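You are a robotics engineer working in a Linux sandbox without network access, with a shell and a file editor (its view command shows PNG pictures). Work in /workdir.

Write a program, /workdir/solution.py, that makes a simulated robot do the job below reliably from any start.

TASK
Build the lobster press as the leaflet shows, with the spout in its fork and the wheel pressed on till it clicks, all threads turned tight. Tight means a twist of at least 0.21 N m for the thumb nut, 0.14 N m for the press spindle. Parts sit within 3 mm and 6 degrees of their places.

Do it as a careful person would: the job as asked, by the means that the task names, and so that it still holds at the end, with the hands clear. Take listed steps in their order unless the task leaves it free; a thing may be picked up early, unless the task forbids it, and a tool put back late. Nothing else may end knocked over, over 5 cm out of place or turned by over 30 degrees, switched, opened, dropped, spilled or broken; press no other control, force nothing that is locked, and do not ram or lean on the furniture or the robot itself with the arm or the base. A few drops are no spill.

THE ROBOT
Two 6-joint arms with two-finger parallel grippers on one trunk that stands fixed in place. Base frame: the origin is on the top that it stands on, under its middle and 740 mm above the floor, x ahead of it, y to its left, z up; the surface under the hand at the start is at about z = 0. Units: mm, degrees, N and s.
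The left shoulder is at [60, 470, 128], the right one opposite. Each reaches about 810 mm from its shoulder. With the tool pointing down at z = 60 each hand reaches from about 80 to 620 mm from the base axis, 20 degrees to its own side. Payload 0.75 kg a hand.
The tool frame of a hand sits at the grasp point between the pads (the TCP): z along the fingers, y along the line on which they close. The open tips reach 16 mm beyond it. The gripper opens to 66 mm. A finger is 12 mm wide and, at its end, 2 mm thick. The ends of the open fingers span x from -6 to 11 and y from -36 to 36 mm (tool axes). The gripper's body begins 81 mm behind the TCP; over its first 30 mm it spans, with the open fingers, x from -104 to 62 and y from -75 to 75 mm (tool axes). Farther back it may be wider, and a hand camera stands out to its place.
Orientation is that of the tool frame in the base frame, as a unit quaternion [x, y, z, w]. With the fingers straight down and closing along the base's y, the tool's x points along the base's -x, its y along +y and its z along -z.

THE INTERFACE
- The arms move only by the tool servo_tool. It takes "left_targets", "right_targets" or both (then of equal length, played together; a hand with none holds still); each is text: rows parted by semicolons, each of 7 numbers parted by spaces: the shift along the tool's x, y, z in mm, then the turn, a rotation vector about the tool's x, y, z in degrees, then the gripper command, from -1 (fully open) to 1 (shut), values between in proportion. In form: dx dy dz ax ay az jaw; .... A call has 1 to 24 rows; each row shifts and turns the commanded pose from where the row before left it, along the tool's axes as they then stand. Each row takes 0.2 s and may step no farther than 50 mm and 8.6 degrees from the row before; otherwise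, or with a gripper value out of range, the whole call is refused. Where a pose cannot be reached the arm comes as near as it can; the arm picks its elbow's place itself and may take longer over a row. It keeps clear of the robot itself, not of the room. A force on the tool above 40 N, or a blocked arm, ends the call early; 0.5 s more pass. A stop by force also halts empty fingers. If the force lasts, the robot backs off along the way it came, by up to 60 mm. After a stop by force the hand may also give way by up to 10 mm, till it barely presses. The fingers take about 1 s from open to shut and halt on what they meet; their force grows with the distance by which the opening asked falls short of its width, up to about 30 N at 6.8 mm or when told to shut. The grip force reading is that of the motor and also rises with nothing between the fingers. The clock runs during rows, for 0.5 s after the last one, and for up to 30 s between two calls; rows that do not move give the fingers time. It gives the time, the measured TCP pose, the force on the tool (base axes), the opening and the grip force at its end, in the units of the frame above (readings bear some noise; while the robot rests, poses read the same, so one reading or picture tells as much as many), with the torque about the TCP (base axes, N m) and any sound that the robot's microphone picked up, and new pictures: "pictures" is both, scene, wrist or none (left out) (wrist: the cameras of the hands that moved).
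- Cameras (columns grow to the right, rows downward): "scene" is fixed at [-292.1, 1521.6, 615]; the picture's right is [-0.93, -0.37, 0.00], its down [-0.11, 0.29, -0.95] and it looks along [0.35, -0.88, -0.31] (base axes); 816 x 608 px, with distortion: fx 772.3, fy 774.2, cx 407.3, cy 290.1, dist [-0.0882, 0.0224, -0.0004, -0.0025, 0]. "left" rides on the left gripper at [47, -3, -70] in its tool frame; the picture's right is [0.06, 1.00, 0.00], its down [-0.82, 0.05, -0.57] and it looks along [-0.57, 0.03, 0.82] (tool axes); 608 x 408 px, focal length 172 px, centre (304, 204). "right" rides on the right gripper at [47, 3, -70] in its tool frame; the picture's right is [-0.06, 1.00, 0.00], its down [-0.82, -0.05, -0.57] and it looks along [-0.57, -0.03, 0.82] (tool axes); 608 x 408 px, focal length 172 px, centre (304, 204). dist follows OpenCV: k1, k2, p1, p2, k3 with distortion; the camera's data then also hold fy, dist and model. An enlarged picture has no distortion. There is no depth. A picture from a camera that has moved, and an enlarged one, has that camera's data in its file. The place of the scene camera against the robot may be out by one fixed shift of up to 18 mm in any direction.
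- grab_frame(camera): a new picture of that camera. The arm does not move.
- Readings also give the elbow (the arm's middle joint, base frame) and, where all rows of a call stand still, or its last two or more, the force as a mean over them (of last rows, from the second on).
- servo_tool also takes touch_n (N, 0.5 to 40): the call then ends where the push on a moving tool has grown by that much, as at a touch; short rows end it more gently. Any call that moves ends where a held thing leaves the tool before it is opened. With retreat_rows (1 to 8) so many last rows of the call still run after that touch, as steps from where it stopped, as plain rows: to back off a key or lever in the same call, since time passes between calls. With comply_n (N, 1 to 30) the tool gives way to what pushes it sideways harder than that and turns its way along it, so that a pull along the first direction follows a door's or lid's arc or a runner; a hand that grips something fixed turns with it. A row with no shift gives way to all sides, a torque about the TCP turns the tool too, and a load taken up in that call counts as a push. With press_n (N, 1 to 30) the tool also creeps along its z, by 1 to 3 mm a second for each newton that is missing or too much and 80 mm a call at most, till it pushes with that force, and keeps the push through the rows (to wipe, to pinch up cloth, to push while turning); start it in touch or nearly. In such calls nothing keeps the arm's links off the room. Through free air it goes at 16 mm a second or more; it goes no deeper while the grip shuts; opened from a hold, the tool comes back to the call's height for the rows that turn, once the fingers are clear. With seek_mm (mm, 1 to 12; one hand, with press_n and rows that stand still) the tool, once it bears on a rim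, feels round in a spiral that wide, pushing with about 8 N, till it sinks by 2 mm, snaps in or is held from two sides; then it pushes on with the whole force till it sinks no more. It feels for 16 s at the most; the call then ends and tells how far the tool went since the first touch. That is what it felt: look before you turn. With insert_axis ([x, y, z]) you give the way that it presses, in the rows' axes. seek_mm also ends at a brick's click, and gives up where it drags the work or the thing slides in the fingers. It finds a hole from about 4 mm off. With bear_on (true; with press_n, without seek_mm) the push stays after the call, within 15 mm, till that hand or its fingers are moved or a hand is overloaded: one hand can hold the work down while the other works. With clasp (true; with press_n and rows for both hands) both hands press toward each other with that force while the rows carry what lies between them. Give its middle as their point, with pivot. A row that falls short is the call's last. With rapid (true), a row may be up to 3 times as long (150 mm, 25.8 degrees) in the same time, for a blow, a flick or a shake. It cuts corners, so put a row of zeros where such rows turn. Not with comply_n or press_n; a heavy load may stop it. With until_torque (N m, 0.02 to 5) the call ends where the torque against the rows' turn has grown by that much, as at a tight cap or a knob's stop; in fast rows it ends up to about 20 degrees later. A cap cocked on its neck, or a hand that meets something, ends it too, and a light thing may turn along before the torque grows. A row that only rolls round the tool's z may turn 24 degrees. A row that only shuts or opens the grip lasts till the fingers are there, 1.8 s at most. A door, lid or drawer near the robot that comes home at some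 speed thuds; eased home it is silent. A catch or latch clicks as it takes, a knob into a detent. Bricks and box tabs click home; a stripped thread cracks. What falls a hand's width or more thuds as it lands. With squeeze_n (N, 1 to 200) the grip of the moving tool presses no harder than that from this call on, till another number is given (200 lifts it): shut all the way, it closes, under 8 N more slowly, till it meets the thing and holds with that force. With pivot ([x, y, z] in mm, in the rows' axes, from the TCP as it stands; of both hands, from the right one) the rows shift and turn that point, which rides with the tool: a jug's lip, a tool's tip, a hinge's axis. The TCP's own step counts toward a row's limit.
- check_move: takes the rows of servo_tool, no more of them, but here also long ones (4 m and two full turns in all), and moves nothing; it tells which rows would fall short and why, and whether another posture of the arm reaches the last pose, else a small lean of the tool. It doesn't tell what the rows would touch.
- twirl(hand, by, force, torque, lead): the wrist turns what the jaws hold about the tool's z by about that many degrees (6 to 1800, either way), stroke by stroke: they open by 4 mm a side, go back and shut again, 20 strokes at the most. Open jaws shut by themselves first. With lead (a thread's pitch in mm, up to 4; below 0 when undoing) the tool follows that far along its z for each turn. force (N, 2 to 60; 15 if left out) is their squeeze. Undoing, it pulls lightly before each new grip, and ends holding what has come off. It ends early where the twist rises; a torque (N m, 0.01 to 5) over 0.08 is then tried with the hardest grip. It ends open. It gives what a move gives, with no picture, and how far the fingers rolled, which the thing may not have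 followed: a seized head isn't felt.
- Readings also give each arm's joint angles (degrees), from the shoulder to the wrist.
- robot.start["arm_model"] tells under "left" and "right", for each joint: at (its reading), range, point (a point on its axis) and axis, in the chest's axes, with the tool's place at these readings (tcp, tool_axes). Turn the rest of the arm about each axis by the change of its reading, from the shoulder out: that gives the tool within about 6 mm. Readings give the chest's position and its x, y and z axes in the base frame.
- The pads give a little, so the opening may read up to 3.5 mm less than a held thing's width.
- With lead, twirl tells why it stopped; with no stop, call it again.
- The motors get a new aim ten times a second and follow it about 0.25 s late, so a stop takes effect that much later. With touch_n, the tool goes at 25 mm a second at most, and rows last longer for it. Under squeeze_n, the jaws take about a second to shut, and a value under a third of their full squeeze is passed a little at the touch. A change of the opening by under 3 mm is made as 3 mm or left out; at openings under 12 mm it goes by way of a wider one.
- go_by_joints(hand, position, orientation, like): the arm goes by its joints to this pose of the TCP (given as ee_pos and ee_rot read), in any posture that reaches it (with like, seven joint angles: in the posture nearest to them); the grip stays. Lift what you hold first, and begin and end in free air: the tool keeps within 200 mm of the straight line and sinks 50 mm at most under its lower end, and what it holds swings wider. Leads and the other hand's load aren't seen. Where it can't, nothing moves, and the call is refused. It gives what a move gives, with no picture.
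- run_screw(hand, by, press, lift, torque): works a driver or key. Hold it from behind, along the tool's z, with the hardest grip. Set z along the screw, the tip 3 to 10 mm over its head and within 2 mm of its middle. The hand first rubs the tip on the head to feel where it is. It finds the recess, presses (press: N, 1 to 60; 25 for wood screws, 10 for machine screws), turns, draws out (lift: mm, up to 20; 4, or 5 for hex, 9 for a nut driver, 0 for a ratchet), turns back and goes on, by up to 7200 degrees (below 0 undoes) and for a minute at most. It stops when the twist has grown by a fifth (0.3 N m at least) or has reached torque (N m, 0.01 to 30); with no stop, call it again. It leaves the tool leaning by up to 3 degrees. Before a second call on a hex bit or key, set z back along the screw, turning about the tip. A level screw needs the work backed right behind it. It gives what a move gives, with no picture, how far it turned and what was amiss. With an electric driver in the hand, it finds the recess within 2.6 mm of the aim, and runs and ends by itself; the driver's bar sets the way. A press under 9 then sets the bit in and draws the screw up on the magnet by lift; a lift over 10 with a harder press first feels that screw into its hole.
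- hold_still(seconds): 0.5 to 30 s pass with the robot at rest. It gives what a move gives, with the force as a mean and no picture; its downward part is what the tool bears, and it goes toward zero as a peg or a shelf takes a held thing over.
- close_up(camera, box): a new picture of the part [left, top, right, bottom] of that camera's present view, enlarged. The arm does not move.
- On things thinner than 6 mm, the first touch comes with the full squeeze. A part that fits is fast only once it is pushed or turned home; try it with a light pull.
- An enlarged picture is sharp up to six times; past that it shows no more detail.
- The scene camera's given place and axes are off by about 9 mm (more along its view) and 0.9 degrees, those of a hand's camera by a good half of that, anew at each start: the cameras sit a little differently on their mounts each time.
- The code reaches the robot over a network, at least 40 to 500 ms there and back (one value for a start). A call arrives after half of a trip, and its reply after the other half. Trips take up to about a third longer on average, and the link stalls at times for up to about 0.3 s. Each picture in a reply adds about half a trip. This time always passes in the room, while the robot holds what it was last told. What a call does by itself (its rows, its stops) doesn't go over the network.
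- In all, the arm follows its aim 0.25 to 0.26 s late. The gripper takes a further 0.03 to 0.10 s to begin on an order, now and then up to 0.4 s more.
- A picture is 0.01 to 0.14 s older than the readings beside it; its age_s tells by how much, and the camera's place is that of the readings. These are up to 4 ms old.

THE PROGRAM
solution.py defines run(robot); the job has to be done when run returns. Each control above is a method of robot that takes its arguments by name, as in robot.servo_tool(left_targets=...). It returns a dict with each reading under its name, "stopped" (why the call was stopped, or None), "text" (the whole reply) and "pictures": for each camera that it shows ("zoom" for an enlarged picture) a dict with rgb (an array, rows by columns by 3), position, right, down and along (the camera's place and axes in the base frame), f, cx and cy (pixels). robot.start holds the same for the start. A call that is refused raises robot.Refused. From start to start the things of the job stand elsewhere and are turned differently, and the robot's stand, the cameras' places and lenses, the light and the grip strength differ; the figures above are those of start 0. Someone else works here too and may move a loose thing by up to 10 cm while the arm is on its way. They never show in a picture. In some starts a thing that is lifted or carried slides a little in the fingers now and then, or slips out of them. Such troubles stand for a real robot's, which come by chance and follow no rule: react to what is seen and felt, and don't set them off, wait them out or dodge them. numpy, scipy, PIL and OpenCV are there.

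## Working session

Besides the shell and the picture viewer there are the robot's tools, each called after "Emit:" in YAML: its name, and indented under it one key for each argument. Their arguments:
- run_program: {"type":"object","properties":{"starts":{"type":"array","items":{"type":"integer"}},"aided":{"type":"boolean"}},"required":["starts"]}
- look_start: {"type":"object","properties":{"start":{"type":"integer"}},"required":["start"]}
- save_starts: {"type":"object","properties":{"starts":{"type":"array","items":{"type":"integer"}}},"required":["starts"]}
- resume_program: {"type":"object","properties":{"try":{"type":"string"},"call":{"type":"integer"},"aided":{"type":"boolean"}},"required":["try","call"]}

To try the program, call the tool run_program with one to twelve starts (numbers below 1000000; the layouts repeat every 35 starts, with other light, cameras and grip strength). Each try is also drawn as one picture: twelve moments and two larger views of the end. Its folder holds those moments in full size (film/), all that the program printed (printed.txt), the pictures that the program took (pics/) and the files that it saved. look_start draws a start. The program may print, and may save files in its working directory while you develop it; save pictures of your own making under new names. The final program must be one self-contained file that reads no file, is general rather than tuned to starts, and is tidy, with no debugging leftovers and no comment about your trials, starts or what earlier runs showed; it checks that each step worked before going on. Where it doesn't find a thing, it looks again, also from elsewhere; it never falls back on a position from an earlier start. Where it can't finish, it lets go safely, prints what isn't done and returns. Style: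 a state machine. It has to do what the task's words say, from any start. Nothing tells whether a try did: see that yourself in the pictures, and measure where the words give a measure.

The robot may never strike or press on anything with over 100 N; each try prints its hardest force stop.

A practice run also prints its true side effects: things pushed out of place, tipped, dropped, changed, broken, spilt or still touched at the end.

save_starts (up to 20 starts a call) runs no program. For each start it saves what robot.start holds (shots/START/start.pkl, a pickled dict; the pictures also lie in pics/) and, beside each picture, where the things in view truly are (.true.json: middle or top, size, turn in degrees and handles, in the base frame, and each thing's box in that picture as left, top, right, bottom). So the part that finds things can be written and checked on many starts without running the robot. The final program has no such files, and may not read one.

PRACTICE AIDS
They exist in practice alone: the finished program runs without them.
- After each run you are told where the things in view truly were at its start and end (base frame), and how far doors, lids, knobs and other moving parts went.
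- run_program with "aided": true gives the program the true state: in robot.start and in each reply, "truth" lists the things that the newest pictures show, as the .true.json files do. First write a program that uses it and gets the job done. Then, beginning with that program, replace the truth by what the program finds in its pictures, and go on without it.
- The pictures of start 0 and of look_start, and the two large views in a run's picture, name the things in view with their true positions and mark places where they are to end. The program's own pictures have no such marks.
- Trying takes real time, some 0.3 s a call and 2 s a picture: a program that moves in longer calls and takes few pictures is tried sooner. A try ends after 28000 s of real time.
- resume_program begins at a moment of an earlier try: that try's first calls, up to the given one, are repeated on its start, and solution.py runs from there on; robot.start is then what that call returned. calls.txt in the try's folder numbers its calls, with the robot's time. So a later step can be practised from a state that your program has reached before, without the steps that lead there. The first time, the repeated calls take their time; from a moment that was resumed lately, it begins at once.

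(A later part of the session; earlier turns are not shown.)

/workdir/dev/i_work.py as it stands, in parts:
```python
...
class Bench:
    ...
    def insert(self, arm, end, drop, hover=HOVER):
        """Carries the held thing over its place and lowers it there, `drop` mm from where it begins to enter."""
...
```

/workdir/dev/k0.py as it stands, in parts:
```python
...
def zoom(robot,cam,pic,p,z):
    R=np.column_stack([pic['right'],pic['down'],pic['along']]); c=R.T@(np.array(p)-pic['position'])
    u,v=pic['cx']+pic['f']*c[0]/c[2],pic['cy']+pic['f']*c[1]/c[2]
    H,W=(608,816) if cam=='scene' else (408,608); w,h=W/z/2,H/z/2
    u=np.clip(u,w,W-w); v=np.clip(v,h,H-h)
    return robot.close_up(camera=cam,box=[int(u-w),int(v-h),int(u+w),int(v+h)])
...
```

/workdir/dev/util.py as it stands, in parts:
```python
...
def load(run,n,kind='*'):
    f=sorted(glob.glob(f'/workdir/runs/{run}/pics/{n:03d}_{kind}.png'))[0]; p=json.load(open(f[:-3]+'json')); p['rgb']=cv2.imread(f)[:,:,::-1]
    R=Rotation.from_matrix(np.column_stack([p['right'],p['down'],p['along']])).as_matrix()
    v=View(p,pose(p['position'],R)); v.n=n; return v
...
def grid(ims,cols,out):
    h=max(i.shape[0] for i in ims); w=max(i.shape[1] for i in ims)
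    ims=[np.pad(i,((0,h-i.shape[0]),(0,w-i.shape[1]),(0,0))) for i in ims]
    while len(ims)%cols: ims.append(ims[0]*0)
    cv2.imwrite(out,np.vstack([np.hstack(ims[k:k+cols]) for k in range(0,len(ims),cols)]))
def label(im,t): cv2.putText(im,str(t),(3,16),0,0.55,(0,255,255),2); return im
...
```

```bash
cd /workdir; cat dev/f_calib.py dev/g_find.py dev/h_grip.py
```

```text
from e_room import *


# ------------------------------------------------------------------ calibration

def brass(tone):
    """How yellow these logarithmic colours are."""
    return np.minimum(tone[..., 0], tone[..., 1] + 0.15) - tone[..., 2]


def rotated(R, information, pull):
    """Information and pull about a nudge, in other axes."""
    both = np.kron(np.eye(2), R)
    return both @ information @ both.T, both @ pull


class Calibration:
    """Finds the joints' offsets and the cameras' mounts from pictures of the fingers and of the press base."""

    OFFSETS = np.radians([1.5, 0.8, 0.8, 2.0, 2.0, 2.0])

    def __init__(self, arms, base):
        self.arms, self.base, self.views, self.mounts = arms, base, [], {}

    def find_mount(self, arm, view):
        """Sets the camera's mount by where the fingers show in its picture."""
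        view.camera, view.screens = arm.told_mount, []
        shifts = np.array(box(*[np.arange(-18, 18.1, 2)] * 3))
        model = finger_edges(arm.width)
        start = pose(shifts[sweep(view, model, np.eye(4), shifts, 2).argmax()])
        fit = refine([view], model, start, belief(6, 0.5), expected=np.eye(4))
        if fit.share < 0.5:
            raise Trouble(f"the {arm.name} camera does not show the fingers")
        arm.mount = inverse(fit.T) @ arm.told_mount
        self.mounts[arm] = inverse(fit.T), 0.3 * fit.information + belief(6, 0.5)

    def add(self, view, reach, yaws):
        """Looks for the base in a new view, so far round its supposed place; tells whether it showed."""
        poses = [self.base.T @ upright((0, 0, 0), yaw) for yaw in yaws]
        step = 4 if reach < 60 else 8
        fit = search(view, BASE.model, poses, lattice(reach, step), step, belief(12, 3), keep=3 if reach < 60 else 6)
        if fit.share < 0.5 or fit.count < 100:
            return False
        prongs = np.array([(x, -56, 40) for x in (-10.5, 10.5)])
        turned = fit.T @ upright((0, 0, 0), 180)
        shine = [brass(view.sample(view.tone, view.pixels(apply(T, prongs))[None])).mean() for T in (fit.T, turned)]
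        if reach >= 60 and shine[1] > shine[0]:
            fit = refine([view], BASE.model, turned, belief(12, 3), spreads=(3, 2, 1.5, 1.2))
        if not self.views:
            self.base.T = upright(fit.T[:3, 3] * [1, 1, 0], heading(fit.T[:3, 0]))
        self.record(view, fit)
        self.views.append(view)
        self.solve()
        return True

    def record(self, view, fit):
        """Keeps the base's pose before the camera, and how sure it is, given the camera's own small jitter."""
        view.base = inverse(view.camera) @ fit.T
        information, pull = rotated(view.camera[:3, :3].T, 0.25 * fit.information, 0.25 * fit.pull)
        arm = np.eye(6)
        arm[:3, 3:] = np.cross(view.base[:3, 3], np.eye(3))
        damping = np.linalg.inv(np.eye(6) + information @ arm @ np.linalg.inv(belief(0.3, 0.06)) @ arm.T)
        view.information, view.pull, view.share = damping @ information, damping @ pull, fit.share

    def polish(self):
        """Measures all views again from the present solution."""
        for spreads in ((4, 2.5, 1.5, 1.2), (2, 1.2)):
            for view in self.views:
                self.record(view, refine([view], BASE.model, self.base.T, belief(3, 0.7), spreads=spreads))
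            self.solve()

    def solve(self):
        for _ in range(4):
            size = 12 * len(self.arms) + 3
            H, g = np.diag(np.full(size, 1e-6)), np.zeros(size)
            for i, arm in enumerate(self.arms):
                joints, mount = slice(12 * i, 12 * i + 6), slice(12 * i + 6, 12 * i + 12)
                found, information = self.mounts[arm]
                H[joints, joints] += np.diag(self.OFFSETS ** -2)
                g[joints] -= arm.offsets * self.OFFSETS ** -2
                H[mount, mount] += information
                g[mount] += information @ gap(arm.mount @ inverse(arm.told_mount), found)
            for view in self.views:
                i = self.arms.index(view.arm)
                columns = np.r_[12 * i:12 * i + 12, size - 3:size]
                miss = self.miss(view, np.zeros(15))
                J = np.column_stack([self.miss(view, d) - miss for d in 1e-5 * np.eye(15)]) / 1e-5
                H[np.ix_(columns, columns)] += J.T @ view.information @ J
                g[columns] += J.T @ (view.pull - view.information @ miss)
            d = np.linalg.solve(H, g)
            for i, arm in enumerate(self.arms):
                arm.offsets, arm.mount, base = self.changed(arm, np.r_[d[12 * i:12 * i + 12], d[-3:]])
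            self.base.T = base
        for view in self.views:
            view.arm.place(view)

    def changed(self, arm, d):
        mount = nudged(arm.mount @ inverse(arm.told_mount), d[6:12]) @ arm.told_mount
        return arm.offsets + d[:6], mount, nudged(self.base.T, np.r_[d[12:14], 0, 0, 0, d[14]])

    def miss(self, view, d):
        offsets, mount, base = self.changed(view.arm, d)
        return gap(view.base, inverse(view.arm.linkage.forward(view.read + offsets) @ mount) @ base)
from f_calib import *


# ------------------------------------------------------------------ finding things

def grade(views, kind, T, others):
    """How well the pictures bear out a thing at this pose, by its edges and its colour: from 0 to 1."""
    clear, colours, whole = [], [], 1
    for view in views:
        _, _, pixels, normals = view.outline(kind.model, T, others)
        if len(pixels) > 3:
            strength = view.contrast(pixels, normals, 7)
            edge, around = strength[:, 6:9].max(1), strength[:, [0, 1, 2, 3, 4, 10, 11, 12, 13, 14]].mean(1)
            clear.append(np.maximum(edge - 0.8 * around - 0.01, 0) / (edge + 0.03))
            inside = view.sample(view.tone, (pixels - 2.5 * normals)[None])[0]
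            colours.append(inside[:, 0] - inside[:, 2])
            whole = max(whole, len(view.outline(kind.model, T, whole=True)[0]))
    if not clear:
        return 0.0
    clear, colours = np.concatenate(clear), np.concatenate(colours)
    fitting = np.mean((colours > kind.warmth[0]) & (colours < kind.warmth[1]))
    return float(clear.sum() / max(len(clear), 0.6 * whole) * min(fitting / 0.7, 1))


def candidates(view, kind, rests, region, step):
    """Scores and poses at which the picture's edges suggest the thing, the best one for each tile and heading."""
    tile = max(140.0, 1.5 * kind.size)
    counts = np.ceil((region[1] - region[0]) / tile).astype(int)
    size = (region[1] - region[0]) / counts
    shifts = lattice(size.max() / 2, step)
    shifts = shifts[(np.abs(shifts[:, :2]) < size / 2 + step).all(1)]
    found = []
    for index in np.ndindex(*counts):
        centre = np.r_[region[0] + size * (np.array(index) + 0.5), TRAY_FLOOR * (kind.size < 150)]
        seen = shifts[view.inside(view.pixels(centre + shifts + UP * kind.middle[2] / 2), -kind.size / 4)]
        for T in rests if len(seen) else ():
            T = shifted(T, centre)
            scores = sweep(view, kind.model, T, seen, step, 80)
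            for _ in range(2):
                found.append((scores.max(), shifted(T, seen[scores.argmax()]), view))
                scores = np.where(np.linalg.norm(seen - seen[scores.argmax()], axis=1) < 20, -1, scores)
    return found


def hunt(views, kind, tilts, region, others, prior, keep=6):
    """The best grade and pose of a thing of this kind within a region (lowest and highest x and y)."""
    step, region = np.clip(kind.size / 16, 4, 10), np.array(region, float)
    found = [c for view in views for c in candidates(view, kind, kind.rests(tilts), region, step)]
    tried, best = [], (0.0, None)
    for _, T, view in sorted(found, key=lambda c: -c[0]):
        if any(np.linalg.norm(gap(T, U) * [1, 1, 1, *[kind.size] * 3]) < 3 * step for U in tried):
            continue
        tried.append(T)
        width = np.clip(step * view.f / view.local(T[:3, 3])[2], 3, 10)
        near = refine([view], kind.model, T, prior, others, np.geomspace(width, 2, 4)).T
        near = refine(views, kind.model, near, prior, others, (5, 3, 2, 1.5), expected=T).T
        best = max(best, (grade(views, kind, near, others), near), key=lambda option: option[0])
        if len(tried) == keep:
            break
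    return best


def explain(views, thing):
    """Takes a found thing's edges out of the search for the others."""
    for view in views:
        edge_maps(view)
        view.clear &= ~view.covered([(thing.kind.model, thing.T)])
from g_find import *


# ------------------------------------------------------------------ choosing grips

PINCH = np.array([3.0, 0.0, 10.0])
BACK_OFF = 70.0
HOVER = 40.0


def pinching(point, R, depth=0.0):
    """The tool's pose with these axes that pinches at a point, reaching `depth` mm further past it."""
    return pose(point - R @ (PINCH - depth * UP), R)


class Grips:
    """The ways to hold a kind of thing: tool poses in its frame, and how little each is liked."""

    def __init__(self, options, width, opening, turns):
        self.poses, self.costs = (np.array(column) for column in zip(*options))
        self.width, self.opening = width, opening
        self.turns = np.array([upright((0, 0, 0), yaw) for yaw in turns])


def rim_grips(radius, height, places, turns):
    options = [(pinching(radius * level(a) + height * UP, facing(a + side, lean)), (lean / 25) ** 2)
               for a in places for side in (-90, 90) for lean in (0, -12, 12, -24, 24)]
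    return Grips(options, 3.0, 24.0, turns)


def round_grips(width, heights, leans, turns=range(0, 360, 15), yaws=(0,), opening=None):
    """Grips across a round body; heights and leans map to their costs."""
    options = [(pinching(height * UP, facing(yaw, lean)), heights[height] + leans[lean] + (wrap(2 * yaw) / 120) ** 2)
               for height in heights for lean in leans for yaw in yaws]
    return Grips(options, width, opening or width + 18.0, turns)


def column_grips():
    """Grips from which the camera sees the column's foot are liked best."""
    seeing = [(85, 35), (85, 45), (70, 40), (70, 50), (70, 58), (55, 65)]
    blind = [(100, lean) for lean in (55, 70, -55, -70)]
    options = [(pinching(h * UP, facing(0, lean)), 3.0 * ((h, lean) in blind)) for h, lean in seeing + blind]
    return Grips(options, 19.0, 37.0, range(0, 360, 15))


def leaning(most, step, scale):
    return {lean: (lean / scale) ** 2 for lean in range(-most, most + 1, step)}


GRIPS = {
    POT: rim_grips(44.5, 42, [a for a in range(0, 360, 15) if abs(a - 90) > 25], (0,)),
    BASKET: rim_grips(40, 75, (0,), range(0, 360, 15)),
    PLUNGER: round_grips(22, {26: 0}, leaning(30, 10, 25)),
    COLUMN: column_grips(),
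    YOKE: round_grips(39.6, {11: 0}, leaning(40, 10, 35), (0, 180), range(-45, 46, 15), 56.0),
    NUT: Grips([(pinching(9 * UP, facing(0, lean)) @ pose((2.5, 0, 0)), abs(lean) / 3) for lean in (0, -10, 10, -20, 20)],
               27.2, 40.0, range(0, 360, 15)),
    SPINDLE: round_grips(30, {57: 0}, leaning(110, 10, 90)),
    WHEEL: round_grips(23.6, {25: 0}, leaning(20, 10, 15), range(0, 360, 30)),
}


class Plan:
    """Which arm takes a thing by which grip (the tool's pose in its frame), and at which pose it is to end."""

    def __init__(self, cost, arm, grip, end):
        self.cost, self.arm, self.grip, self.end = cost, arm, grip, end


def backed(T, distance):
    return T @ pose((0, 0, -distance))


def lifted(T, height):
    return pose(UP * height) @ T


def effort(room, arm, poses, thing, rise):
    """The cost of coming to these tool poses along the fingers and of going so far up from them with the thing."""
    flat = poses.reshape(-1, 4, 4)
    joints = arm.linkage.solve(np.array([flat, backed(flat, BACK_OFF / 2), backed(flat, BACK_OFF), lifted(flat, rise)]))
    cost = arm.linkage.strain(joints).max(0) + arm.linkage.burden(joints[[0, 3]], thing.kind.weight).max(0)
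    cost[np.abs(joints - joints[0]).max((0, 2)) > 1.3] = np.inf
    for q, margin in zip(joints, (0.0, 3.0, 6.0)):
        able = np.flatnonzero(np.isfinite(cost))
        if len(able):
            gaps = room.gaps(arm, q[able], GRIPS[thing.kind].opening, (thing, *room.arms)) - margin
            crowding = 0.25 * (np.maximum(1 - gaps / 10, 0) ** 2).sum(1)
            cost[able] += np.where(gaps.min(1) > 0.7, crowding, np.inf)
    return cost.reshape(poses.shape[:-2])


def plans(room, thing, start, lift, ends, drop):
    """For each arm, the best way to carry a thing from a pose to one of several others, if there is any."""
    grips, found = GRIPS[thing.kind], []
    held = grips.turns[None] @ grips.poses[:, None]
    goals = (np.array(ends)[:, None] @ grips.turns).reshape(-1, 4, 4)
    for arm in room.arms:
        taking = effort(room, arm, start @ held, thing, lift)
        able = np.flatnonzero(np.isfinite(taking).any(1))
        if len(able):
            leaving = effort(room, arm, goals @ grips.poses[able, None], thing, drop + HOVER)
            costs = grips.costs[able] + taking[able].min(1) + leaving.min(1)
            k = costs.argmin()
            turn_in = taking[able[k]].argmin()
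            end = goals[leaving[k].argmin()] @ inverse(grips.turns[turn_in])
            found.append(Plan(costs[k], arm, held[able[k], turn_in], end))
    return sorted((plan for plan in found if np.isfinite(plan.cost)), key=lambda plan: plan.cost)


def resting_places(room, thing):
    """Poses on the bare counter between the arms in which the thing may be put down: one list for each place."""
    tilt = angle(thing.T[:3, 2], UP) if thing.kind is SPINDLE else 0.0
    rests = thing.kind.rests([tilt if tilt > 45 else 101.0] if thing.kind is SPINDLE else [0])
    rests, places = rests[::max(len(rests) // 8, 1)], []
    for spot in box(range(170, 460, 20), range(-60, 160, 20), (0,)):
        poses = np.array([shifted(T, spot) for T in rests])
        skins = thing.kind.skin @ np.swapaxes(poses[:, :3, :3], 1, 2) + poses[:, None, :3, 3]
        free = np.min([other.distance(skins).min(1) for other in room.things if other is not thing], axis=0)
        if free.max() > 18:
            reach = max(np.linalg.norm(spot - arm.linkage.shoulder * [1, 1, 0]) for arm in room.arms)
            places.append((reach - 2.5 * min(free.max(), 60) - 0.8 * min(spot[0], 230), spot, poses[free > 18]))
    chosen = []
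    for _, spot, poses in sorted(places, key=lambda place: place[0]):
        if all(np.linalg.norm(np.subtract(spot, other)) > 35 for other, _ in chosen):
            chosen.append((spot, poses))
    return [poses for _, poses in chosen[:6]]


def route(room, thing, lift, seats, drop):
    """The plan for a thing's next leg, and whether that ends at a seat and not at a place on the counter."""
    options = [(plan.cost, plan, True) for plan in plans(room, thing, thing.T, lift, seats, drop)]
    for poses in resting_places(room, thing) if not options or options[0][0] > 4 else ():
        for first in plans(room, thing, thing.T, lift, poses, 0)[:1]:
            for second in plans(room, thing, first.end, 25, seats, drop)[:1]:
                options.append((max(first.cost, second.cost) + 2.5, first, False))
    return min(options, key=lambda option: option[0], default=(np.inf, None, False))
```

```bash
cd /workdir; cat dev/i_work.py dev/rec.py dev/hooks.py dev/truthroom.py dev/e7.py dev/e5.py dev/fake.py dev/cp.sh dev/calls.py dev/fits.py dev/sub.py
```

```text
from h_grip import *


# ------------------------------------------------------------------ taking and setting down

class Hold:
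    """A thing in the fingers, with its pose in the tool's frame."""

    def __init__(self, thing, T):
        self.thing, self.T = thing, T


def pivoted(T, point, R):
    return pose(point - R @ point, R) @ T


class Bench:
    """The two arms and all that is known of the counter."""

    def __init__(self, robot):
        self.arms = [Arm(robot, name) for name in ("left", "right")]
        self.room = Room(self.arms)
        self.base = Thing(BASE, upright((300, 70, 0)))
        self.built = [self.base]

    def screens(self, *skip):
        """The posed models that may stand between a camera and what it looks at."""
        return [(t.kind.model, t.T) for t in self.room.things if t not in skip and t.kind not in (TRAY, DRAINER)]

    def floor(self, point):
        """The height of what bears a thing at this point."""
        on_tray = any(t.kind in (TRAY, DRAINER) and t.distance(point * [1, 1, 0]) < 0.5 for t in self.room.things)
        return TRAY_FLOOR * on_tray

    def use(self, arm):
        """Parks the other arm at its own side."""
        for other in self.arms:
            rest = pose(other.linkage.shoulder * [1, 0.95, 0] + [290, 0, 280], facing(0))
            if other is not arm and np.linalg.norm(gap(other.tool, rest)[:3]) > 30:
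                self.room.travel(other, rest)

    def recheck(self, arm, thing):
        """Looks closely at a thing where it is thought to lie; tells whether it is there."""
        view, kind = arm.look(thing.middle + 1.25 * (thing.skin - thing.middle)), thing.kind
        start, prior = thing.T, belief(8, 4, 6, 3)
        if kind in (POT, BASKET, PLUNGER, COLUMN, NUT) and angle(start[:3, 2], UP) < 6:
            start = upright((*start[:2, 3], self.floor(start[:3, 3])), heading(start[:3, 0]))
            prior = belief(8, 0.3, 6, 0.6)
        yaws = (-6, 0, 6) if kind.period or angle(start[:3, 2], UP) > 45 else (0,)
        poses = [pivoted(start, thing.middle, about(UP, yaw)) for yaw in yaws]
        fit = search(view, kind.model, poses, lattice(12, 1.5), 1.5, prior, self.screens(thing))
        if grade([view], kind, fit.T, self.screens(thing)) < 0.25:
            return False
        thing.T = fit.T
        return True

    def take(self, thing, plan, lift):
        """Grips a thing as planned and lifts it."""
        arm, grips = plan.arm, GRIPS[thing.kind]
        self.use(arm)
        self.room.travel(arm, backed(thing.T @ plan.grip, BACK_OFF))
        for _ in range(3):
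            if not self.recheck(arm, thing):
                raise Trouble(f"the {thing.kind.name} is not where it was")
            goal = thing.T @ plan.grip
            if np.linalg.norm(gap(arm.tool, backed(goal, BACK_OFF))[:3]) < 8:
                break
            arm.go(backed(goal, BACK_OFF))
        arm.grip(grips.opening)
        arm.go(backed(goal, 28))
        arm.settle(backed(goal, 28), 1.5)
        arm.go(goal, touch_n=14)
        arm.settle(goal, 0.9, PINCH, 3)
        hold = Hold(thing, inverse(arm.tool) @ thing.T)
        arm.grip(0)
        if not grips.width - 6 < arm.width < grips.width + 3:
            raise Trouble(f"the fingers missed the {thing.kind.name}")
        arm.load = hold
        arm.go(lifted(arm.tool, lift), 15)
        self.inspect(arm)

    def inspect(self, arm):
        """Finds how the held thing sits in the fingers."""
        hold = arm.load
        model, T = hold.thing.kind.model, arm.tool @ hold.T
        view = arm.look(apply(T, hold.thing.kind.skin))
        poses = [view.tool @ pivoted(hold.T, PINCH, turn(np.radians([a, b, 0])))
                 for a in (-6, -3, 0, 3, 6) for b in (-8, -4, 0, 4, 8)]
        shifts = lattice(4, 1, view.tool[:3, 0], view.tool[:3, 2])
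        if hold.thing.kind is NUT:
            poses = [view.tool @ hold.T]
        fit = search(view, model, poses, shifts, 1.5, belief(3, 0.5 if hold.thing.kind is NUT else 4))
        if fit.share < 0.35:
            raise Trouble(f"the {hold.thing.kind.name} does not show in the fingers")
        hold.T, hold.thing.T = inverse(view.tool) @ fit.T, fit.T

    def sight(self, arm, points):
        """Looks at these points of the press; gives the shift from where the press is known to where it shows."""
        view = arm.look(points)
        held = [(arm.load.thing.kind.model, view.tool @ arm.load.T)] if arm.load else []
        centre = pose(points.mean(0))
        group = Group(self.built, centre)
        fit = search(view, group, [centre], lattice(6, 1.5), 1.5, belief(3, 0.3, 0.5, 1.0), held)
        if fit.count < 30:
            return np.eye(4)
        if fit.share < 0.35:
            raise Trouble("the press does not show where it stood")
        return fit.T @ inverse(centre)

    def lower(self, arm, goal, touch=9.0):
        """Goes down to a little below a pose; gives how far above that pose the hand has ended."""
        for _ in range(10):
            before = arm.tool[2, 3]
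            stop = arm.go(lifted(goal, -2.5), 12, free=False, touch_n=touch)
            left = arm.tool[2, 3] - goal[2, 3]
            if left < 1.0 or before - arm.tool[2, 3] < 1.0:
                break
        return left

    def insert(self, arm, end, drop, hover=HOVER):
        """Carries the held thing over its place and lowers it there, `drop` mm from where it begins to enter."""
        hold = arm.load
        self.room.travel(arm, lifted(end @ inverse(hold.T), drop + HOVER), 36)
        self.inspect(arm)
        arm.settle(lifted(end @ inverse(hold.T), drop + hover), 2.0 if hover < HOVER else 8.0)
        mouth = apply(lifted(end, drop), hold.thing.kind.corners * [1, 1, 0] + np.array(box(*[(-22, 22)] * 3)))
        goal = self.sight(arm, mouth) @ end @ inverse(hold.T)
        arm.go(lifted(goal, drop + 6))
        arm.settle(lifted(goal, drop + 6), 0.6, hold.T[:3, 3], 6)
        if drop > 40 and self.lower(arm, lifted(goal, drop - 8)) < 4:
            self.lower(arm, lifted(goal, 8), 20.0)
        return self.lower(arm, goal)

    def release(self, arm):
        """Opens the fingers and draws them back."""
        thing = arm.load.thing
        thing.T, arm.load = arm.tool @ arm.load.T, None
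        arm.grip(GRIPS[thing.kind].opening)
        arm.go(backed(arm.tool, BACK_OFF), 20)
        arm.grip(66)

    def put_down(self, arm, end):
        """Sets the held thing on the counter."""
        self.room.travel(arm, lifted(end @ inverse(arm.load.T), HOVER), 36)
        self.inspect(arm)
        goal = end @ inverse(arm.load.T)
        arm.go(lifted(goal, 12))
        arm.settle(lifted(goal, 12), 3.0)
        self.lower(arm, lifted(goal, -4), 5.0)
import pickle, time, sys, traceback
np.set_printoptions(precision=2, suppress=True, linewidth=200)
LOG=open('dev.txt','w') if __name__!='x' else None
def say(*a): print(*a,file=LOG); LOG.flush()
class Rec:
    def __init__(s,robot):
        s.tag=''; s.r=robot; s.start=robot.start; s.Refused=robot.Refused; s.n=0; s.t=0; s.f=open('log.pkl','wb'); s.put('start',{},robot.start)
    def put(s,n,k,r):
        d={k:v for k,v in r.items() if k!='pictures'}; s.t=r.get('time',s.t)
        d['pictures']={c:{a:(b if a!='rgb' else cv2.imencode('.png',np.asarray(b))[1].tobytes()) for a,b in p.items()} for c,p in r.get('pictures',{}).items()}; d['real']=time.time(); d['tag']=s.tag
        pickle.dump((n,k,d),s.f); s.f.flush()
        if r.get('truth'): s.truth=r['truth']
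        if r.get('stopped'): say('   #',s.n,'STOP',r['stopped'][:150])
    def __getattr__(s,n):
        if n.startswith('_') or n=='truth': raise AttributeError(n)
        def f(**k):
            r=getattr(s.r,n)(**k); s.n+=1; s.put(n,k,r); return r
        return f
import os, glob
START=int(os.getcwd().split('start')[-1]) if 'start' in os.getcwd() else int(sys.argv[1]) if len(sys.argv)>1 and sys.argv[1].isdigit() else 0
def _ids():
    return {id(v):k for k,v in globals().items() if isinstance(v,(Kind,Grips))}
def checkpoint(robot,obj,name):
    ids=_ids()
    class P(pickle.Pickler):
        def persistent_id(s,o):
            if o is robot: return 'robot'
            if isinstance(o,type) and o.__name__ in CLASSES: return 'class:'+o.__name__
            return ids.get(id(o))
        def reducer_override(s,o):
            if type(o).__name__ in CLASSES and not isinstance(o,type) and id(o) not in ids:
                d={k:v for k,v in o.__dict__.items() if k not in ('reply','maps')}
                return (object.__new__,(type(o),),d)
            return NotImplemented
    with open(f'state_{robot.t:.2f}.pkl','wb') as f: P(f).dump(obj)
    say(f'== CHECKPOINT {name} call {robot.n} t {robot.t:.1f}')
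def restore(robot):
    g=G
    class U(pickle.Unpickler):
        def persistent_load(s,p): return robot if p=='robot' else g[p.split(':')[-1]]
    files=glob.glob(f'/workdir/runs/*_start{START}/state_*.pkl'); t=robot.start['time']
    if t<1: return None
    best=min(files,key=lambda f:(round(abs(float(f.split('_')[-1][:-4])-t),1),-os.path.getmtime(f))); say('restore',best,t)
    return U(open(best,'rb')).load()
G=globals()
CLASSES={k for k,v in list(G.items()) if isinstance(v,type) and v.__module__==Arm.__module__}
def sixs(d): return '['+' '.join(f'{v:.1f}' for v in np.r_[d[:3],np.degrees(d[3:])])+']'
def trace(cls,name,after=None):
    f=getattr(cls,name)
    def g(*a,**k):
        try: r=f(*a,**k)
        except Trouble as e: say('  !',name,e); raise
        if after: after(r,*a,**k)
        return r
    setattr(cls,name,g)
def wrapfn(name,after):
    f=G[name]
    def g(*a,**k):
        r=f(*a,**k); after(r,*a,**k); return r
    G[name]=g
LAST={}
def overlay(view,model,T,others,name):
    im=view.rgb[:,:,::-1].copy(); _,_,px,nr=view.outline(model,T,others)
    for p in px: cv2.circle(im,(int(p[0]*16),int(p[1]*16)),14,(0,255,0),-1,cv2.LINE_AA,4)
    cv2.putText(im,name,(3,16),0,0.55,(0,255,255),2); os.makedirs('fit',exist_ok=True); cv2.imwrite(f'fit/{name.split()[0]}.jpg',im)
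def hook(robot):
    def srch(fit,view,model,poses,shifts,step,prior,others=(),keep=3):
        LAST['fit']=fit; name=sys._getframe(2).f_code.co_name
        if name!='add':
            overlay(view,model,fit.T,others,f'{robot.n:03d} {name} {fit.share:.2f}/{fit.count}')
            with open('fits.pkl','ab') as f: pickle.dump(dict(n=robot.n,name=name,T=fit.T,camera=view.camera,tool=view.tool,width=view.arm.width,kind=next((k.name for k in GRIPS if k.model is model),'group')),f)
    wrapfn('search',srch)
    wrapfn('grade',lambda g,*a:LAST.update(grade=g))
    def tr(th):
        c=[t for t in getattr(robot,'truth',[]) if isinstance(t,dict) and NAME.get(t['name']) is th.kind]
        if not c: return ''
        t=min(c,key=lambda t:np.linalg.norm(th.middle-t['centre'])); return f"true-est {np.array(t['centre'])-th.middle} tilt {t['tilt']} (est {angle(th.T[:3,2],UP):.1f})"
    fs=lambda:f"share {LAST['fit'].share:.2f}/{LAST['fit'].count}"
    trace(Bench,'recheck',lambda r,b,a,th:say(f'  #{robot.n} recheck',th.kind.name,r,fs(),f"grade {LAST['grade']:.2f}",tr(th)))
    def insp(r,b,a):
        h=a.load; old=LAST.get('hold'); LAST['hold']=h.T
        say(f'  #{robot.n} inspect w {a.width:.1f} F {a.force}',fs(),'moved',sixs(gap(old,h.T)),'pinch',apply(h.T,apply(inverse(old),PINCH))-PINCH,tr(h.thing))
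    f=Bench.inspect
    def g(b,a): LAST['hold']=a.load.T; return f(b,a)
    Bench.inspect=g; trace(Bench,'inspect',insp)
    trace(Bench,'sight',lambda r,b,a,p:say(f'  #{robot.n} sight',fs(),sixs(np.r_[apply(r,p.mean(0))-p.mean(0),turn_of(r[:3,:3])])))
    trace(Bench,'lower',lambda r,b,a,goal,*x,**k:say(f'  #{robot.n} lower left {r:.1f}',sixs(gap(goal,a.tool)),'F',a.force,'w',a.width))
    trace(Arm,'settle',lambda r,a,T,*x,**k:say(f'  #{robot.n} settle',sixs(gap(T,a.tool)),'F',a.force))
    LAST['tr']=tr
def calibrate(robot,b):
    L,R=b.arms; room=b.room; cal=Calibration(b.arms,b.base)
    guard=Thing(Kind('g',[],[cuboid((130,600),(-400,450),(0,184)),cuboid((590,700),(-400,450),(0,270))]),np.eye(4)); room.things.append(guard)
    for a in b.arms:
        cal.find_mount(a,a.view(robot.start['pictures'][a.name])); a.go(shifted(a.tool,UP*max(0,270-a.tool[2,3])))
    for a in b.arms:
        b.use(a)
        for i,(d,yaw,lean,roll) in enumerate([(400,0,20,0),(330,55,32,-45),(330,-55,32,45),(350,0,50,0),(310,0,12,150),(310,0,20,-100)]):
            p=b.base.T[:3,3]+UP*40; T=room.vantage(a,p,d,yaw,lean,roll)
            if T is None: say('no vantage',a.name,i); continue
            room.travel(a,T); robot.tag='cal'; first=not cal.views
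            v=a.look(p+np.array(box((-190,190),(-190,190),(0,))) if first else b.base.skin)
            if not cal.add(v,150 if first else 44,range(0,180,6) if first else range(-8,9,4)): say('cal view failed',a.name,i)
    cal.polish(); room.things.remove(guard); room.things.append(b.base); robot.tag=''
    for a in b.arms: say(a.name,np.degrees(a.offsets),gap(a.told_mount,a.mount)*[1,1,1,57,57,57])
NAME={'lobster press leaflet':LEAFLET,'pot tray':TRAY,'peg drainer':DRAINER,'juice pot':POT,'shell basket':BASKET,'plunger':PLUNGER,'hand wheel':WHEEL,'column':COLUMN,'yoke':YOKE,'press spindle':SPINDLE,'thumb nut':NUT,'press base':BASE}
def true_things(start):
    import json
    out=[]
    for t in json.load(open(f'/workdir/shots/{start%35}/pics/000_scene.true.json'))['things']:
        k=NAME.get(t['name'])
        if k is None: continue
        R=about(UP,t['yaw']); c=np.array(t['centre'])
        if k is SPINDLE and t['tilt']>45: R=SPIN.get(start%35,1)
        if k is SPINDLE and t['tilt']>45: R=about(UP,t['yaw']+90*R)@about((0,1,0),t['tilt'])
        T=pose(c-R@k.middle,R)
        if k in (BASE,TRAY,DRAINER,LEAFLET): T[:3,3]=[*c[:2],0]
        out.append(Thing(k,T))
    return out
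SPIN={}
STEPS=[(POT,(0,0,22),12,40),(BASKET,(0,0,26),58,30),(PLUNGER,(0,0,90),20,25),(COLUMN,(85,0,22),162,50),(COLUMN,(-85,0,22),162,50),(YOKE,(0,0,157),27,30),(NUT,(85,0,171),13,25)]
def run(robot):
    robot=Rec(robot); hook(robot); st=restore(robot)
    if st is None:
        b=Bench(robot); calibrate(robot,b); first=0
        for t in true_things(START):
            if t.kind is not BASE: b.room.things.append(t)
    else: b,first=st
    L,R=b.arms
    for i,(k,p,drop,lift) in list(enumerate(STEPS))[first:]:
      T=[t for t in b.room.things if t.kind is k and t not in b.built]
      for leg in range(2):
        checkpoint(robot,(b,i),k.name); robot.tag=k.name
        seat=b.base.T@pose(p)
        if k is NUT: seat=min([b.base.T@pose((x,0,171)) for x in (85,-85)],key=lambda S:min(np.linalg.norm(S[:3,3]-a.linkage.shoulder) for a in b.arms))
        c,pl,home,t=min([(*route(b.room,t,lift,[seat],drop),t) for t in T],key=lambda o:o[0]); T=[t]
        if leg: pl=plans(b.room,t,t.T,lift,[seat],drop)[0]; home=True; c=pl.cost
        z=(pl.end@pl.grip)[:3,:3]; say(f"{k.name} {pl.arm.name} {c:.1f} lean {angle(z[:,2],-UP)*-np.sign(z[2,0]-1e-6):.0f}",home)
        a=pl.arm
        b.take(t,pl,lift)
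        if k is NUT and home: checkpoint(robot,(b,a,pl.end),'held')
        if home: b.insert(a,pl.end,drop,15 if k is COLUMN else 40)
        else: b.put_down(a,pl.end)
        if k is NUT and home: a.look(t.skin+(pl.end-t.T)[:3,3]); checkpoint(robot,(b,a,pl.end),'touch'); return
        b.release(a)
        v=a.look(t.skin); fit=search(v,k.model,[t.T],lattice(6,1.5),1.5,belief(4,2,4,3),b.screens(t)); t.T=fit.T
        say(f'  #{robot.n} placed {fit.share:.2f}',sixs(gap(pl.end,t.T)),LAST['tr'](t))
        if home: b.built.append(t); break
def run(robot):
    robot=Rec(robot); arms=[Arm(robot,n) for n in ('left','right')]; L,R=arms; room=Room(arms)
    base=Thing(BASE,upright((300,70,0))); cal=Calibration(arms,base)
    guard=Thing(Kind('g',[],[cuboid((130,600),(-400,450),(0,184)),cuboid((590,700),(-400,450),(0,270))]),np.eye(4)); room.things.append(guard)
    for a in arms:
        cal.find_mount(a,a.view(robot.start['pictures'][a.name])); a.go(shifted(a.tool,UP*max(0,270-a.tool[2,3])))
    rest={a:pose((330,s*470,280),facing(0)) for a,s in zip(arms,(1,-1))}
    room.travel(R,rest[R])
    for a in arms:
        for i,(d,yaw,lean,roll) in enumerate([(400,0,20,0),(330,55,32,-45),(330,-55,32,45),(350,0,50,0),(310,0,12,150),(310,0,20,-100)]):
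            p=base.T[:3,3]+UP*40; T=room.vantage(a,p,d,yaw,lean,roll)
            if T is None: say('no vantage',a.name,i); continue
            room.travel(a,T); e=gap(a.tool,T); robot.tag='cal'
            first=not cal.views
            v=a.look(p+np.array(box((-190,190),(-190,190),(0,))) if first else base.skin)
            t=time.time(); ok=cal.add(v,150 if first else 44,range(0,180,6) if first else range(-8,9,4))
            say(a.name,i,'t',robot.t,'err',e[:3],ok,getattr(v,'share',0),np.degrees(a.offsets),base.T[:3,3],heading(base.T[:3,0]),time.time()-t)
        robot.tag='survey'
        y=310 if a is L else -200
        for x,lean in (((290,0),(430,10)) if a is L else ((260,0),(400,5),(540,25))):
            p=np.array([x,y,10.]); o=heading(p-a.linkage.shoulder)
            room.travel(a,room.vantage(a,p,350,-o,lean,0)); a.look(p+np.array(box((-90,90),(-190,190),(0,))))
        robot.tag='side'
        for dy in (-70,70):
            p=np.array([370,y+dy,10.]); o=heading(p-a.linkage.shoulder)
            room.travel(a,room.vantage(a,p,350,-o+(-90 if a is L else 90),8,0)); a.look(p+np.array(box((-190,190),(-90,90),(0,))))
        robot.tag='leaflet'
        p=np.array([580,150 if a is L else -50,70.]); o=heading(p-a.linkage.shoulder)
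        room.travel(a,room.vantage(a,p,400,-o*.5,40,0)); a.look()
        room.travel(a,rest[a])
    robot.tag='scene'; robot.close_up(camera='scene',box=[150,130,550,430])
    cal.polish()
    for a in arms: say(a.name,np.degrees(a.offsets),gap(a.told_mount,a.mount)*[1,1,1,57,57,57])
    for v in cal.views: say(v.arm.name,v.share,gap(base.T,v.camera@v.base)*[1,1,1,57,57,57])
    pickle.dump(dict(base=base.T,**{a.name:(a.offsets,a.mount) for a in arms}),open('cal.pkl','wb'))
    print(base.T[:3,3],heading(base.T[:3,0]))
"""kinematic stand-in robot, for catching coding errors: python3 dev/fake.py START"""
import sys,os,pickle,numpy as np
from scipy.spatial.transform import Rotation as Ro
sys.path.insert(0,'/workdir/dev'); import a_geom as g, b_kin as bk
class Fake:
    class Refused(Exception): pass
    def __init__(s,n):
        s.start=pickle.load(open(f'/workdir/shots/{n}/start.pkl','rb')); s.t=0; s.st=dict(s.start)
        s.k={h:bk.Linkage(s.start['arm_model'][h],np.array([0,0,128.])) for h in('left','right')}; s.T={h:k.forward(k.first) for h,k in s.k.items()}
        cam=lambda p:g.pose(p['position'],np.column_stack([p['right'],p['down'],p['along']]))
        s.m={h:g.inverse(s.T[h])@cam(s.start['pictures'][h]) for h in s.k}; s.q={h:k.first for h,k in s.k.items()}
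    def servo_tool(s,**k):
        for h in s.k:
            if h+'_targets' in k:
                rows=k[h+'_targets'].split(';'); assert len(rows)<=24
                for r in rows:
                    v=np.array(r.split(),float); assert np.linalg.norm(v[:3])<=50 and (np.linalg.norm(v[3:6])<=8.6 or (abs(v[3:5]).max()<1e-9 and abs(v[5])<=24)) and abs(v[6])<=1,v
                    s.T[h]=s.T[h]@g.pose(v[:3],g.turn(np.radians(v[3:6]))); s.t+=.2; a=s.k[h].solve(s.T[h]); P=np.radians([0.14, 0.66, 0.44, 0.18, 0.2, 0.24]); s.q[h]=np.clip(s.q[h],a-P,a+P)
                T=s.k[h].forward(s.q[h]); j=np.zeros(7); j[s.k[h].JOINTS]=np.degrees(s.q[h]*s.k[h].signs)
                s.st.update({h+'_ee_pos':T[:3,3],h+'_ee_rot':Ro.from_matrix(T[:3,:3]).as_quat(),h+'_joint angles':j,h+'_gripper_width':max(33*(1-v[6]),getattr(s,'w',0))})
        s.t+=.75; return dict(s.st,time=s.t,stopped=None,text="",pictures={})
    def pic(s,h):
        C=s.k[h].forward(s.q[h])@s.m[h]; return dict(s.start['pictures'][h],position=C[:3,3],right=C[:3,0],down=C[:3,1],along=C[:3,2])
    def grab_frame(s,camera): return dict(pictures={camera:s.pic(camera)})
    def close_up(s,camera,box): return dict(pictures={"zoom":s.pic(camera if camera!="scene" else "left")})
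if __name__=='__main__':
    os.makedirs('/tmp/fake',exist_ok=True); os.chdir('/tmp/fake'); sys.path.insert(0,'/workdir'); import solution as S
    S.search=lambda view,model,poses,*a,**k: S.Fit(poses[len(poses)//2],.9,200,np.zeros((6,6)),np.zeros(6)); S.grade=lambda *a:.6; S.Calibration.add=lambda *a:True
    fk=Fake(int(sys.argv[1])); tt=S.Bench.take
    def take(b,thing,*a): fk.w=S.GRIPS[thing.kind].width; return tt(b,thing,*a)
    S.Bench.take=take; pol=S.Calibration.polish
    def polish(c): c.base.T=[t for t in S.true_things(S.START) if t.kind is S.BASE][0].T
    S.Calibration.polish=polish
    S.run(fk); print(open('dev.txt').read())
#!/bin/bash
# checkpoints with absolute call numbers
python3 - "$1" <<'P'
import sys,re
r='/workdir/runs/'+sys.argv[1]; n=len([l for l in open(r+'/calls.txt') if l[0].isdigit()])
sys.path.insert(0,'/workdir/dev'); from util import readlog
off=n-(len(readlog(sys.argv[1]))-1)
print('offset',off,[(m[1],int(m[2])+off) for m in re.finditer(r'CHECKPOINT (\S+) call (\d+)',open(r+'/dev.txt').read())])
P
import sys; sys.path.insert(0,'/workdir/dev')
from util import *
log=readlog(sys.argv[1]); a,b=map(int,sys.argv[2].split('-')); std=('time','left_','right_','chest','hardest','stops so far','left joints','right joints')
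for i,(n,k,r) in enumerate(log):
    if a<=i<=b:
        h='left' if 'left_targets' in k or k.get('hand')=='left' else 'right'
        if n in('close_up','grab_frame'): print(i,n,[ (t['name'],t['centre'],t['tilt']) for t in r.get('truth',[]) if len(sys.argv)>3 and sys.argv[3] in t['name']]); continue
        rows=len(k.get(h+'_targets','').split(';')); o={x:y for x,y in k.items() if 'targets' not in x}
        print(i,n[:5],h[0],rows,o or '',f"t{r['time']:.1f}",r[h+'_ee_pos'],'w',r[h+'_gripper_width'],'g',r[h+'_grip_force'],'F',r[h+'_contact_force'],'M',r[h+'_wrist_torque'],' / '.join(l[:230] for l in r['text'].split('\n') if not l.startswith(std)))
import sys,glob; sys.path.insert(0,'/workdir/dev')
from util import *
run,cols,sc=sys.argv[1],int(sys.argv[2]),float(sys.argv[3]); sel=sys.argv[4:]
F=sorted(glob.glob(f'/workdir/runs/{run}/fit/*.jpg')); n=lambda f:int(os.path.basename(f)[:3])
F=[f for f in F if not sel or str(n(f)) in sel or any('-' in s and int(s.split('-')[0])<=n(f)<=int(s.split('-')[1]) for s in sel)]
grid([cv2.resize(cv2.imread(f),None,fx=sc,fy=sc,interpolation=cv2.INTER_AREA if sc<1 else cv2.INTER_CUBIC) for f in F],cols,'/workdir/v/a.png')
def sub(f,a,b,n=1):
    f='/workdir/dev/'+f+'.py'; t=open(f).read(); assert a in t,(f,a); open(f,'w').write(t.replace(a,b,n))
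```

```bash
cd /workdir; ls v | head -50; ls runs/006_start0/pics | head -60; cat dev/util.py | head -90; python3 - <<'P'
import json
d=json.load(open('/workdir/shots/0/pics/000_scene.true.json'))
for t in d['things']: print({k:v for k,v in t.items() if k!='box'})
print([k for k in d])
P
```

```text
a.png
b.png
c.png
000_left.json
000_left.png
000_right.json
000_right.png
000_scene.json
000_scene.png
001_zoom.json
001_zoom.png
002_zoom.json
002_zoom.png
003_zoom.json
003_zoom.png
004_zoom.json
004_zoom.png
005_zoom.json
005_zoom.png
007_left.json
007_left.png
008_zoom.json
008_zoom.png
011_left.json
011_left.png
012_zoom.json
012_zoom.png
014_left.json
014_left.png
015_zoom.json
015_zoom.png
018_left.json
018_left.png
019_zoom.json
019_zoom.png
021_left.json
021_left.png
022_zoom.json
022_zoom.png
029_left.json
029_left.png
030_zoom.json
030_zoom.png
034_left.json
034_left.png
035_zoom.json
035_zoom.png
040_left.json
040_left.png
041_zoom.json
041_zoom.png
046_left.json
046_left.png
047_zoom.json
047_zoom.png
052_left.json
052_left.png
053_zoom.json
053_zoom.png
059_right.json
059_right.png
060_zoom.json
060_zoom.png
import json, glob, pickle, sys, os
sys.path.insert(0,'/workdir/dev')
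from a_geom import *
np.set_printoptions(precision=2, suppress=True, linewidth=200)
def load(run,n,kind='*'):
    f=sorted(glob.glob(f'/workdir/runs/{run}/pics/{n:03d}_{kind}.png'))[0]; p=json.load(open(f[:-3]+'json')); p['rgb']=cv2.imread(f)[:,:,::-1]
    R=Rotation.from_matrix(np.column_stack([p['right'],p['down'],p['along']])).as_matrix()
    v=View(p,pose(p['position'],R)); v.n=n; return v
def draw(v,items,sc=1.0,img=None,col=(0,255,0),r=0.8):
    im=cv2.resize(v.rgb[:,:,::-1],None,fx=sc,fy=sc,interpolation=cv2.INTER_CUBIC).copy() if img is None else img
    for m,T in items:
        _,_,px,nr=v.outline(m,T,items)
        for p,n in zip(px,nr):
            t=np.array([-n[1],n[0]])*1.2; a=((p+.5)*sc-.5+t)*16; b=((p+.5)*sc-.5-t)*16
            cv2.line(im,tuple(int(x) for x in a),tuple(int(x) for x in b),col,1,cv2.LINE_AA,4)
    return im
def grid(ims,cols,out):
    h=max(i.shape[0] for i in ims); w=max(i.shape[1] for i in ims)
    ims=[np.pad(i,((0,h-i.shape[0]),(0,w-i.shape[1]),(0,0))) for i in ims]
    while len(ims)%cols: ims.append(ims[0]*0)
    cv2.imwrite(out,np.vstack([np.hstack(ims[k:k+cols]) for k in range(0,len(ims),cols)]))
def label(im,t): cv2.putText(im,str(t),(3,16),0,0.55,(0,255,255),2); return im
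def truth(start): return json.load(open(f'/workdir/shots/{start%35}/pics/000_scene.true.json'))['things']
from c_arm import *
CAM=pickle.load(open('/workdir/dev/cam.pkl','rb'))
def mount(v,h,w=66.):
    keep=v.camera; v.camera=CAM[h]; m=finger_edges(w); g=np.arange(-18,18.1,2.); sh=np.array([(a,b,c) for a in g for b in g for c in g])
    T=pose(sh[sweep(v,m,np.eye(4),sh,2).argmax()])
    f=refine([v],m,T,belief(6,.5),expected=np.eye(4)); v.camera=keep
    return inverse(f.T)@CAM[h],f
def runviews(run):
    """hand views with nominal camera, tool reading, true mount"""
    log=pickle.load(open(f'/workdir/runs/{run}/log.pkl','rb')); M={h:mount(load(run,0,h),h)[0] for h in CAM}
    files=[os.path.basename(f) for f in sorted(glob.glob(f'/workdir/runs/{run}/pics/*.png'))]; files=[f for f in files if not f.startswith('000')]
    out=[]; last=log[0][2]; i=0
    for n,k,r in log[1:]:
        if 'left_ee_pos' in r: last=r
        if r['pictures']:
            f=files[i]; i+=1; h=k.get('camera')
            if h in CAM:
                v=load(run,int(f[:3])); v.h=h; v.tag=r['tag']; v.r=last; v.w=last[h+'_gripper_width']
                v.tool=pose(last[h+'_ee_pos'],v.camera[:3,:3]@CAM[h][:3,:3].T); v.mount=M[h]; v.camera=v.tool@M[h]; v.screens=[(finger_screen(v.w),v.tool)]; out.append(v)
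    return out
def locate(v,m,T,reach=40,prior=None,others=()):
    x,y=v.camera[:3,0],v.camera[:3,1]
    best=None
    for yaw in (-4,0,4):
        T1=nudged(T,np.r_[0,0,0,0,0,np.radians(yaw)]); sh=lattice(reach,3,x,y); s=sweep(v,m,T1,sh,3,others)
        if best is None or s.max()>best[0]: best=s.max(),nudged(T1,np.r_[sh[s.argmax()],0,0,0])
    return refine([v],m,best[1],belief(15,4) if prior is None else prior,others,spreads=(10,7,5,3,2,1.5,1.2))
def readlog(run):
    out=[]
    with open(glob.glob(f'/workdir/runs/{run}*/log.pkl')[0] if not os.path.exists(f'/workdir/runs/{run}/log.pkl') else f'/workdir/runs/{run}/log.pkl','rb') as f:
        while True:
            try: out.append(pickle.load(f))
            except EOFError: return out
def pics(log,tag=None):
    out=[]
    for i,(n,k,r) in enumerate(log):
        for c,p in r['pictures'].items():
            if tag is None or r['tag']==tag:
                p=dict(p); p['rgb']=cv2.imdecode(np.frombuffer(p['rgb'],np.uint8),1); p['call']=i; p['cam']=k.get('camera',c); p['tag']=r['tag']; out.append(p)
    return out
def survey_views(run,tags=('survey','side','leaflet')):
    log=readlog(run); start=dict(log[0][2]); cal=pickle.load(open(f'/workdir/runs/{run}/cal.pkl','rb'))
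    class Rb: pass
    rb=Rb(); rb.start=start; arms={n:Arm(rb,n) for n in ('left','right')}
    for n,a in arms.items(): a.offsets,a.mount=cal[n]
    out=[]
    for p in pics(log):
        if p['tag'] in tags and p['cam'] in arms:
            v=arms[p['cam']].view(p); v.tag=p['tag']; v.call=p['call']; out.append(v)
    return out,cal['base'],arms
def ortho(v,T,z,xr,yr,s=2):
    X,Y=np.meshgrid(np.arange(*xr,1/s),np.arange(yr[1],yr[0],-1/s)); P=apply(T,np.stack([X,Y,0*X+z],-1))
    im=v.sample(v.rgb[:,:,::-1].copy(),v.pixels(P)); im[~v.inside(v.pixels(P))]=0
    for x in range(-1000,1000,50):
        cv2.line(im,(int((x-xr[0])*s),0),(int((x-xr[0])*s),8),(0,0,255)); cv2.line(im,(0,int((yr[1]-x)*s)),(8,int((yr[1]-x)*s)),(0,0,255))
    return im
def tpose(t):
    return upright((*t['centre'][:2],0),t['yaw'])
{'name': 'press base', 'centre': [272.0, 55.0, 92.0], 'size': [220.0, 132.0, 184.0], 'yaw': 161.0, 'tilt': 0, 'foot_top_z': [0.0, 184.0]}
{'name': 'juice pot', 'centre': [267.0, 390.0, 36.0], 'size': [92.0, 156.0, 62.0], 'yaw': -80.0, 'tilt': 1, 'foot_top_z': [4.0, 68.0]}
{'name': 'shell basket', 'centre': [279.0, 267.0, 46.0], 'size': [83.0, 83.0, 84.0], 'yaw': -91.0, 'tilt': 0, 'foot_top_z': [4.0, 88.0]}
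{'name': 'plunger', 'centre': [440.0, 385.0, 25.0], 'size': [74.0, 74.0, 42.0], 'yaw': -91.0, 'tilt': 0, 'foot_top_z': [4.0, 46.0]}
{'name': 'column', 'centre': [453.0, -125.0, 72.0], 'size': [25.0, 25.0, 135.0], 'yaw': -90.0, 'tilt': 0, 'foot_top_z': [4.0, 139.0]}
{'name': 'column', 'centre': [453.0, -200.0, 72.0], 'size': [25.0, 25.0, 135.0], 'yaw': -90.0, 'tilt': 0, 'foot_top_z': [4.0, 139.0]}
{'name': 'yoke', 'centre': [368.0, -200.0, 25.0], 'size': [198.0, 38.0, 22.0], 'yaw': -90.0, 'tilt': 0, 'foot_top_z': [14.0, 36.0]}
{'name': 'thumb nut', 'centre': [293.0, -305.0, 18.0], 'size': [28.0, 27.0, 28.0], 'yaw': -49.0, 'tilt': 0, 'foot_top_z': [4.0, 32.0]}
{'name': 'thumb nut', 'centre': [277.0, -197.0, 18.0], 'size': [28.0, 27.0, 28.0], 'yaw': 88.0, 'tilt': 0, 'foot_top_z': [4.0, 32.0]}
{'name': 'press spindle', 'centre': [418.0, -318.0, 19.0], 'size': [30.0, 30.0, 80.0], 'yaw': -100.0, 'tilt': 90, 'foot_top_z': [4.0, 34.0]}
{'name': 'hand wheel', 'centre': [402.0, 261.0, 19.0], 'size': [93.0, 93.0, 30.0], 'yaw': -174.0, 'tilt': 0, 'foot_top_z': [4.0, 34.0]}
{'name': 'peg drainer', 'centre': [363.0, -200.0, 17.0], 'size': [250.0, 270.0, 34.0], 'yaw': -90.0, 'tilt': 0, 'foot_top_z': [0.0, 34.0]}
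{'name': 'pot tray', 'centre': [351.0, 327.0, 8.0], 'size': [250.0, 270.0, 16.0], 'yaw': -91.0, 'tilt': 0, 'foot_top_z': [0.0, 16.0]}
{'name': 'lobster press leaflet', 'centre': [615.0, -12.0, 133.0], 'size': [420.0, 193.0, 265.0], 'yaw': -89.0, 'tilt': 0, 'foot_top_z': [0.0, 265.0]}
['time_s', 'things']
```

View /workdir/start0/pics/000_scene.png

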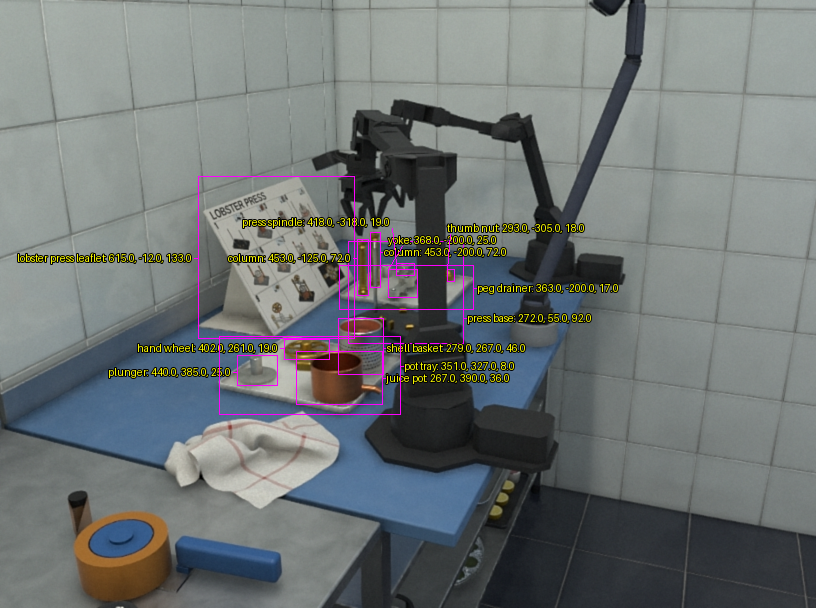

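```bash
cd /workdir; python3 - <<'P'
import sys,glob; sys.path.insert(0,'/workdir/dev')
from util import *
F=sorted(glob.glob('runs/006_start0/pics/*zoom.png'))
ims=[label(cv2.resize(cv2.imread(f),(304,204),interpolation=cv2.INTER_AREA),os.path.basename(f)[:3]) for f in F]
grid(ims,5,'v/a.png'); print(len(F))
P
ls runs | tr '\n' ' '
```

```text
23
003_start0 004_start0 004_start1 005_start0 006_start0 007_start0 007_start11 007_start16 007_start3 007_start6 007_start9 008_start0 008_start3 009_start3 010_start0 010_start10 010_start13 010_start2 010_start21 010_start5 011_start0 012_start0 012_start10 012_start12 012_start14 012_start19 012_start2 012_start23 012_start26 012_start30 012_start31 012_start4 012_start7 013_start0 013_start19 013_start5 014_start19 015_start19 016_start19 017_start19 018_start19 019_start19 020_start19 021_start19 022_start19 023_start19 023_start21 023_start33 023_start8 
```

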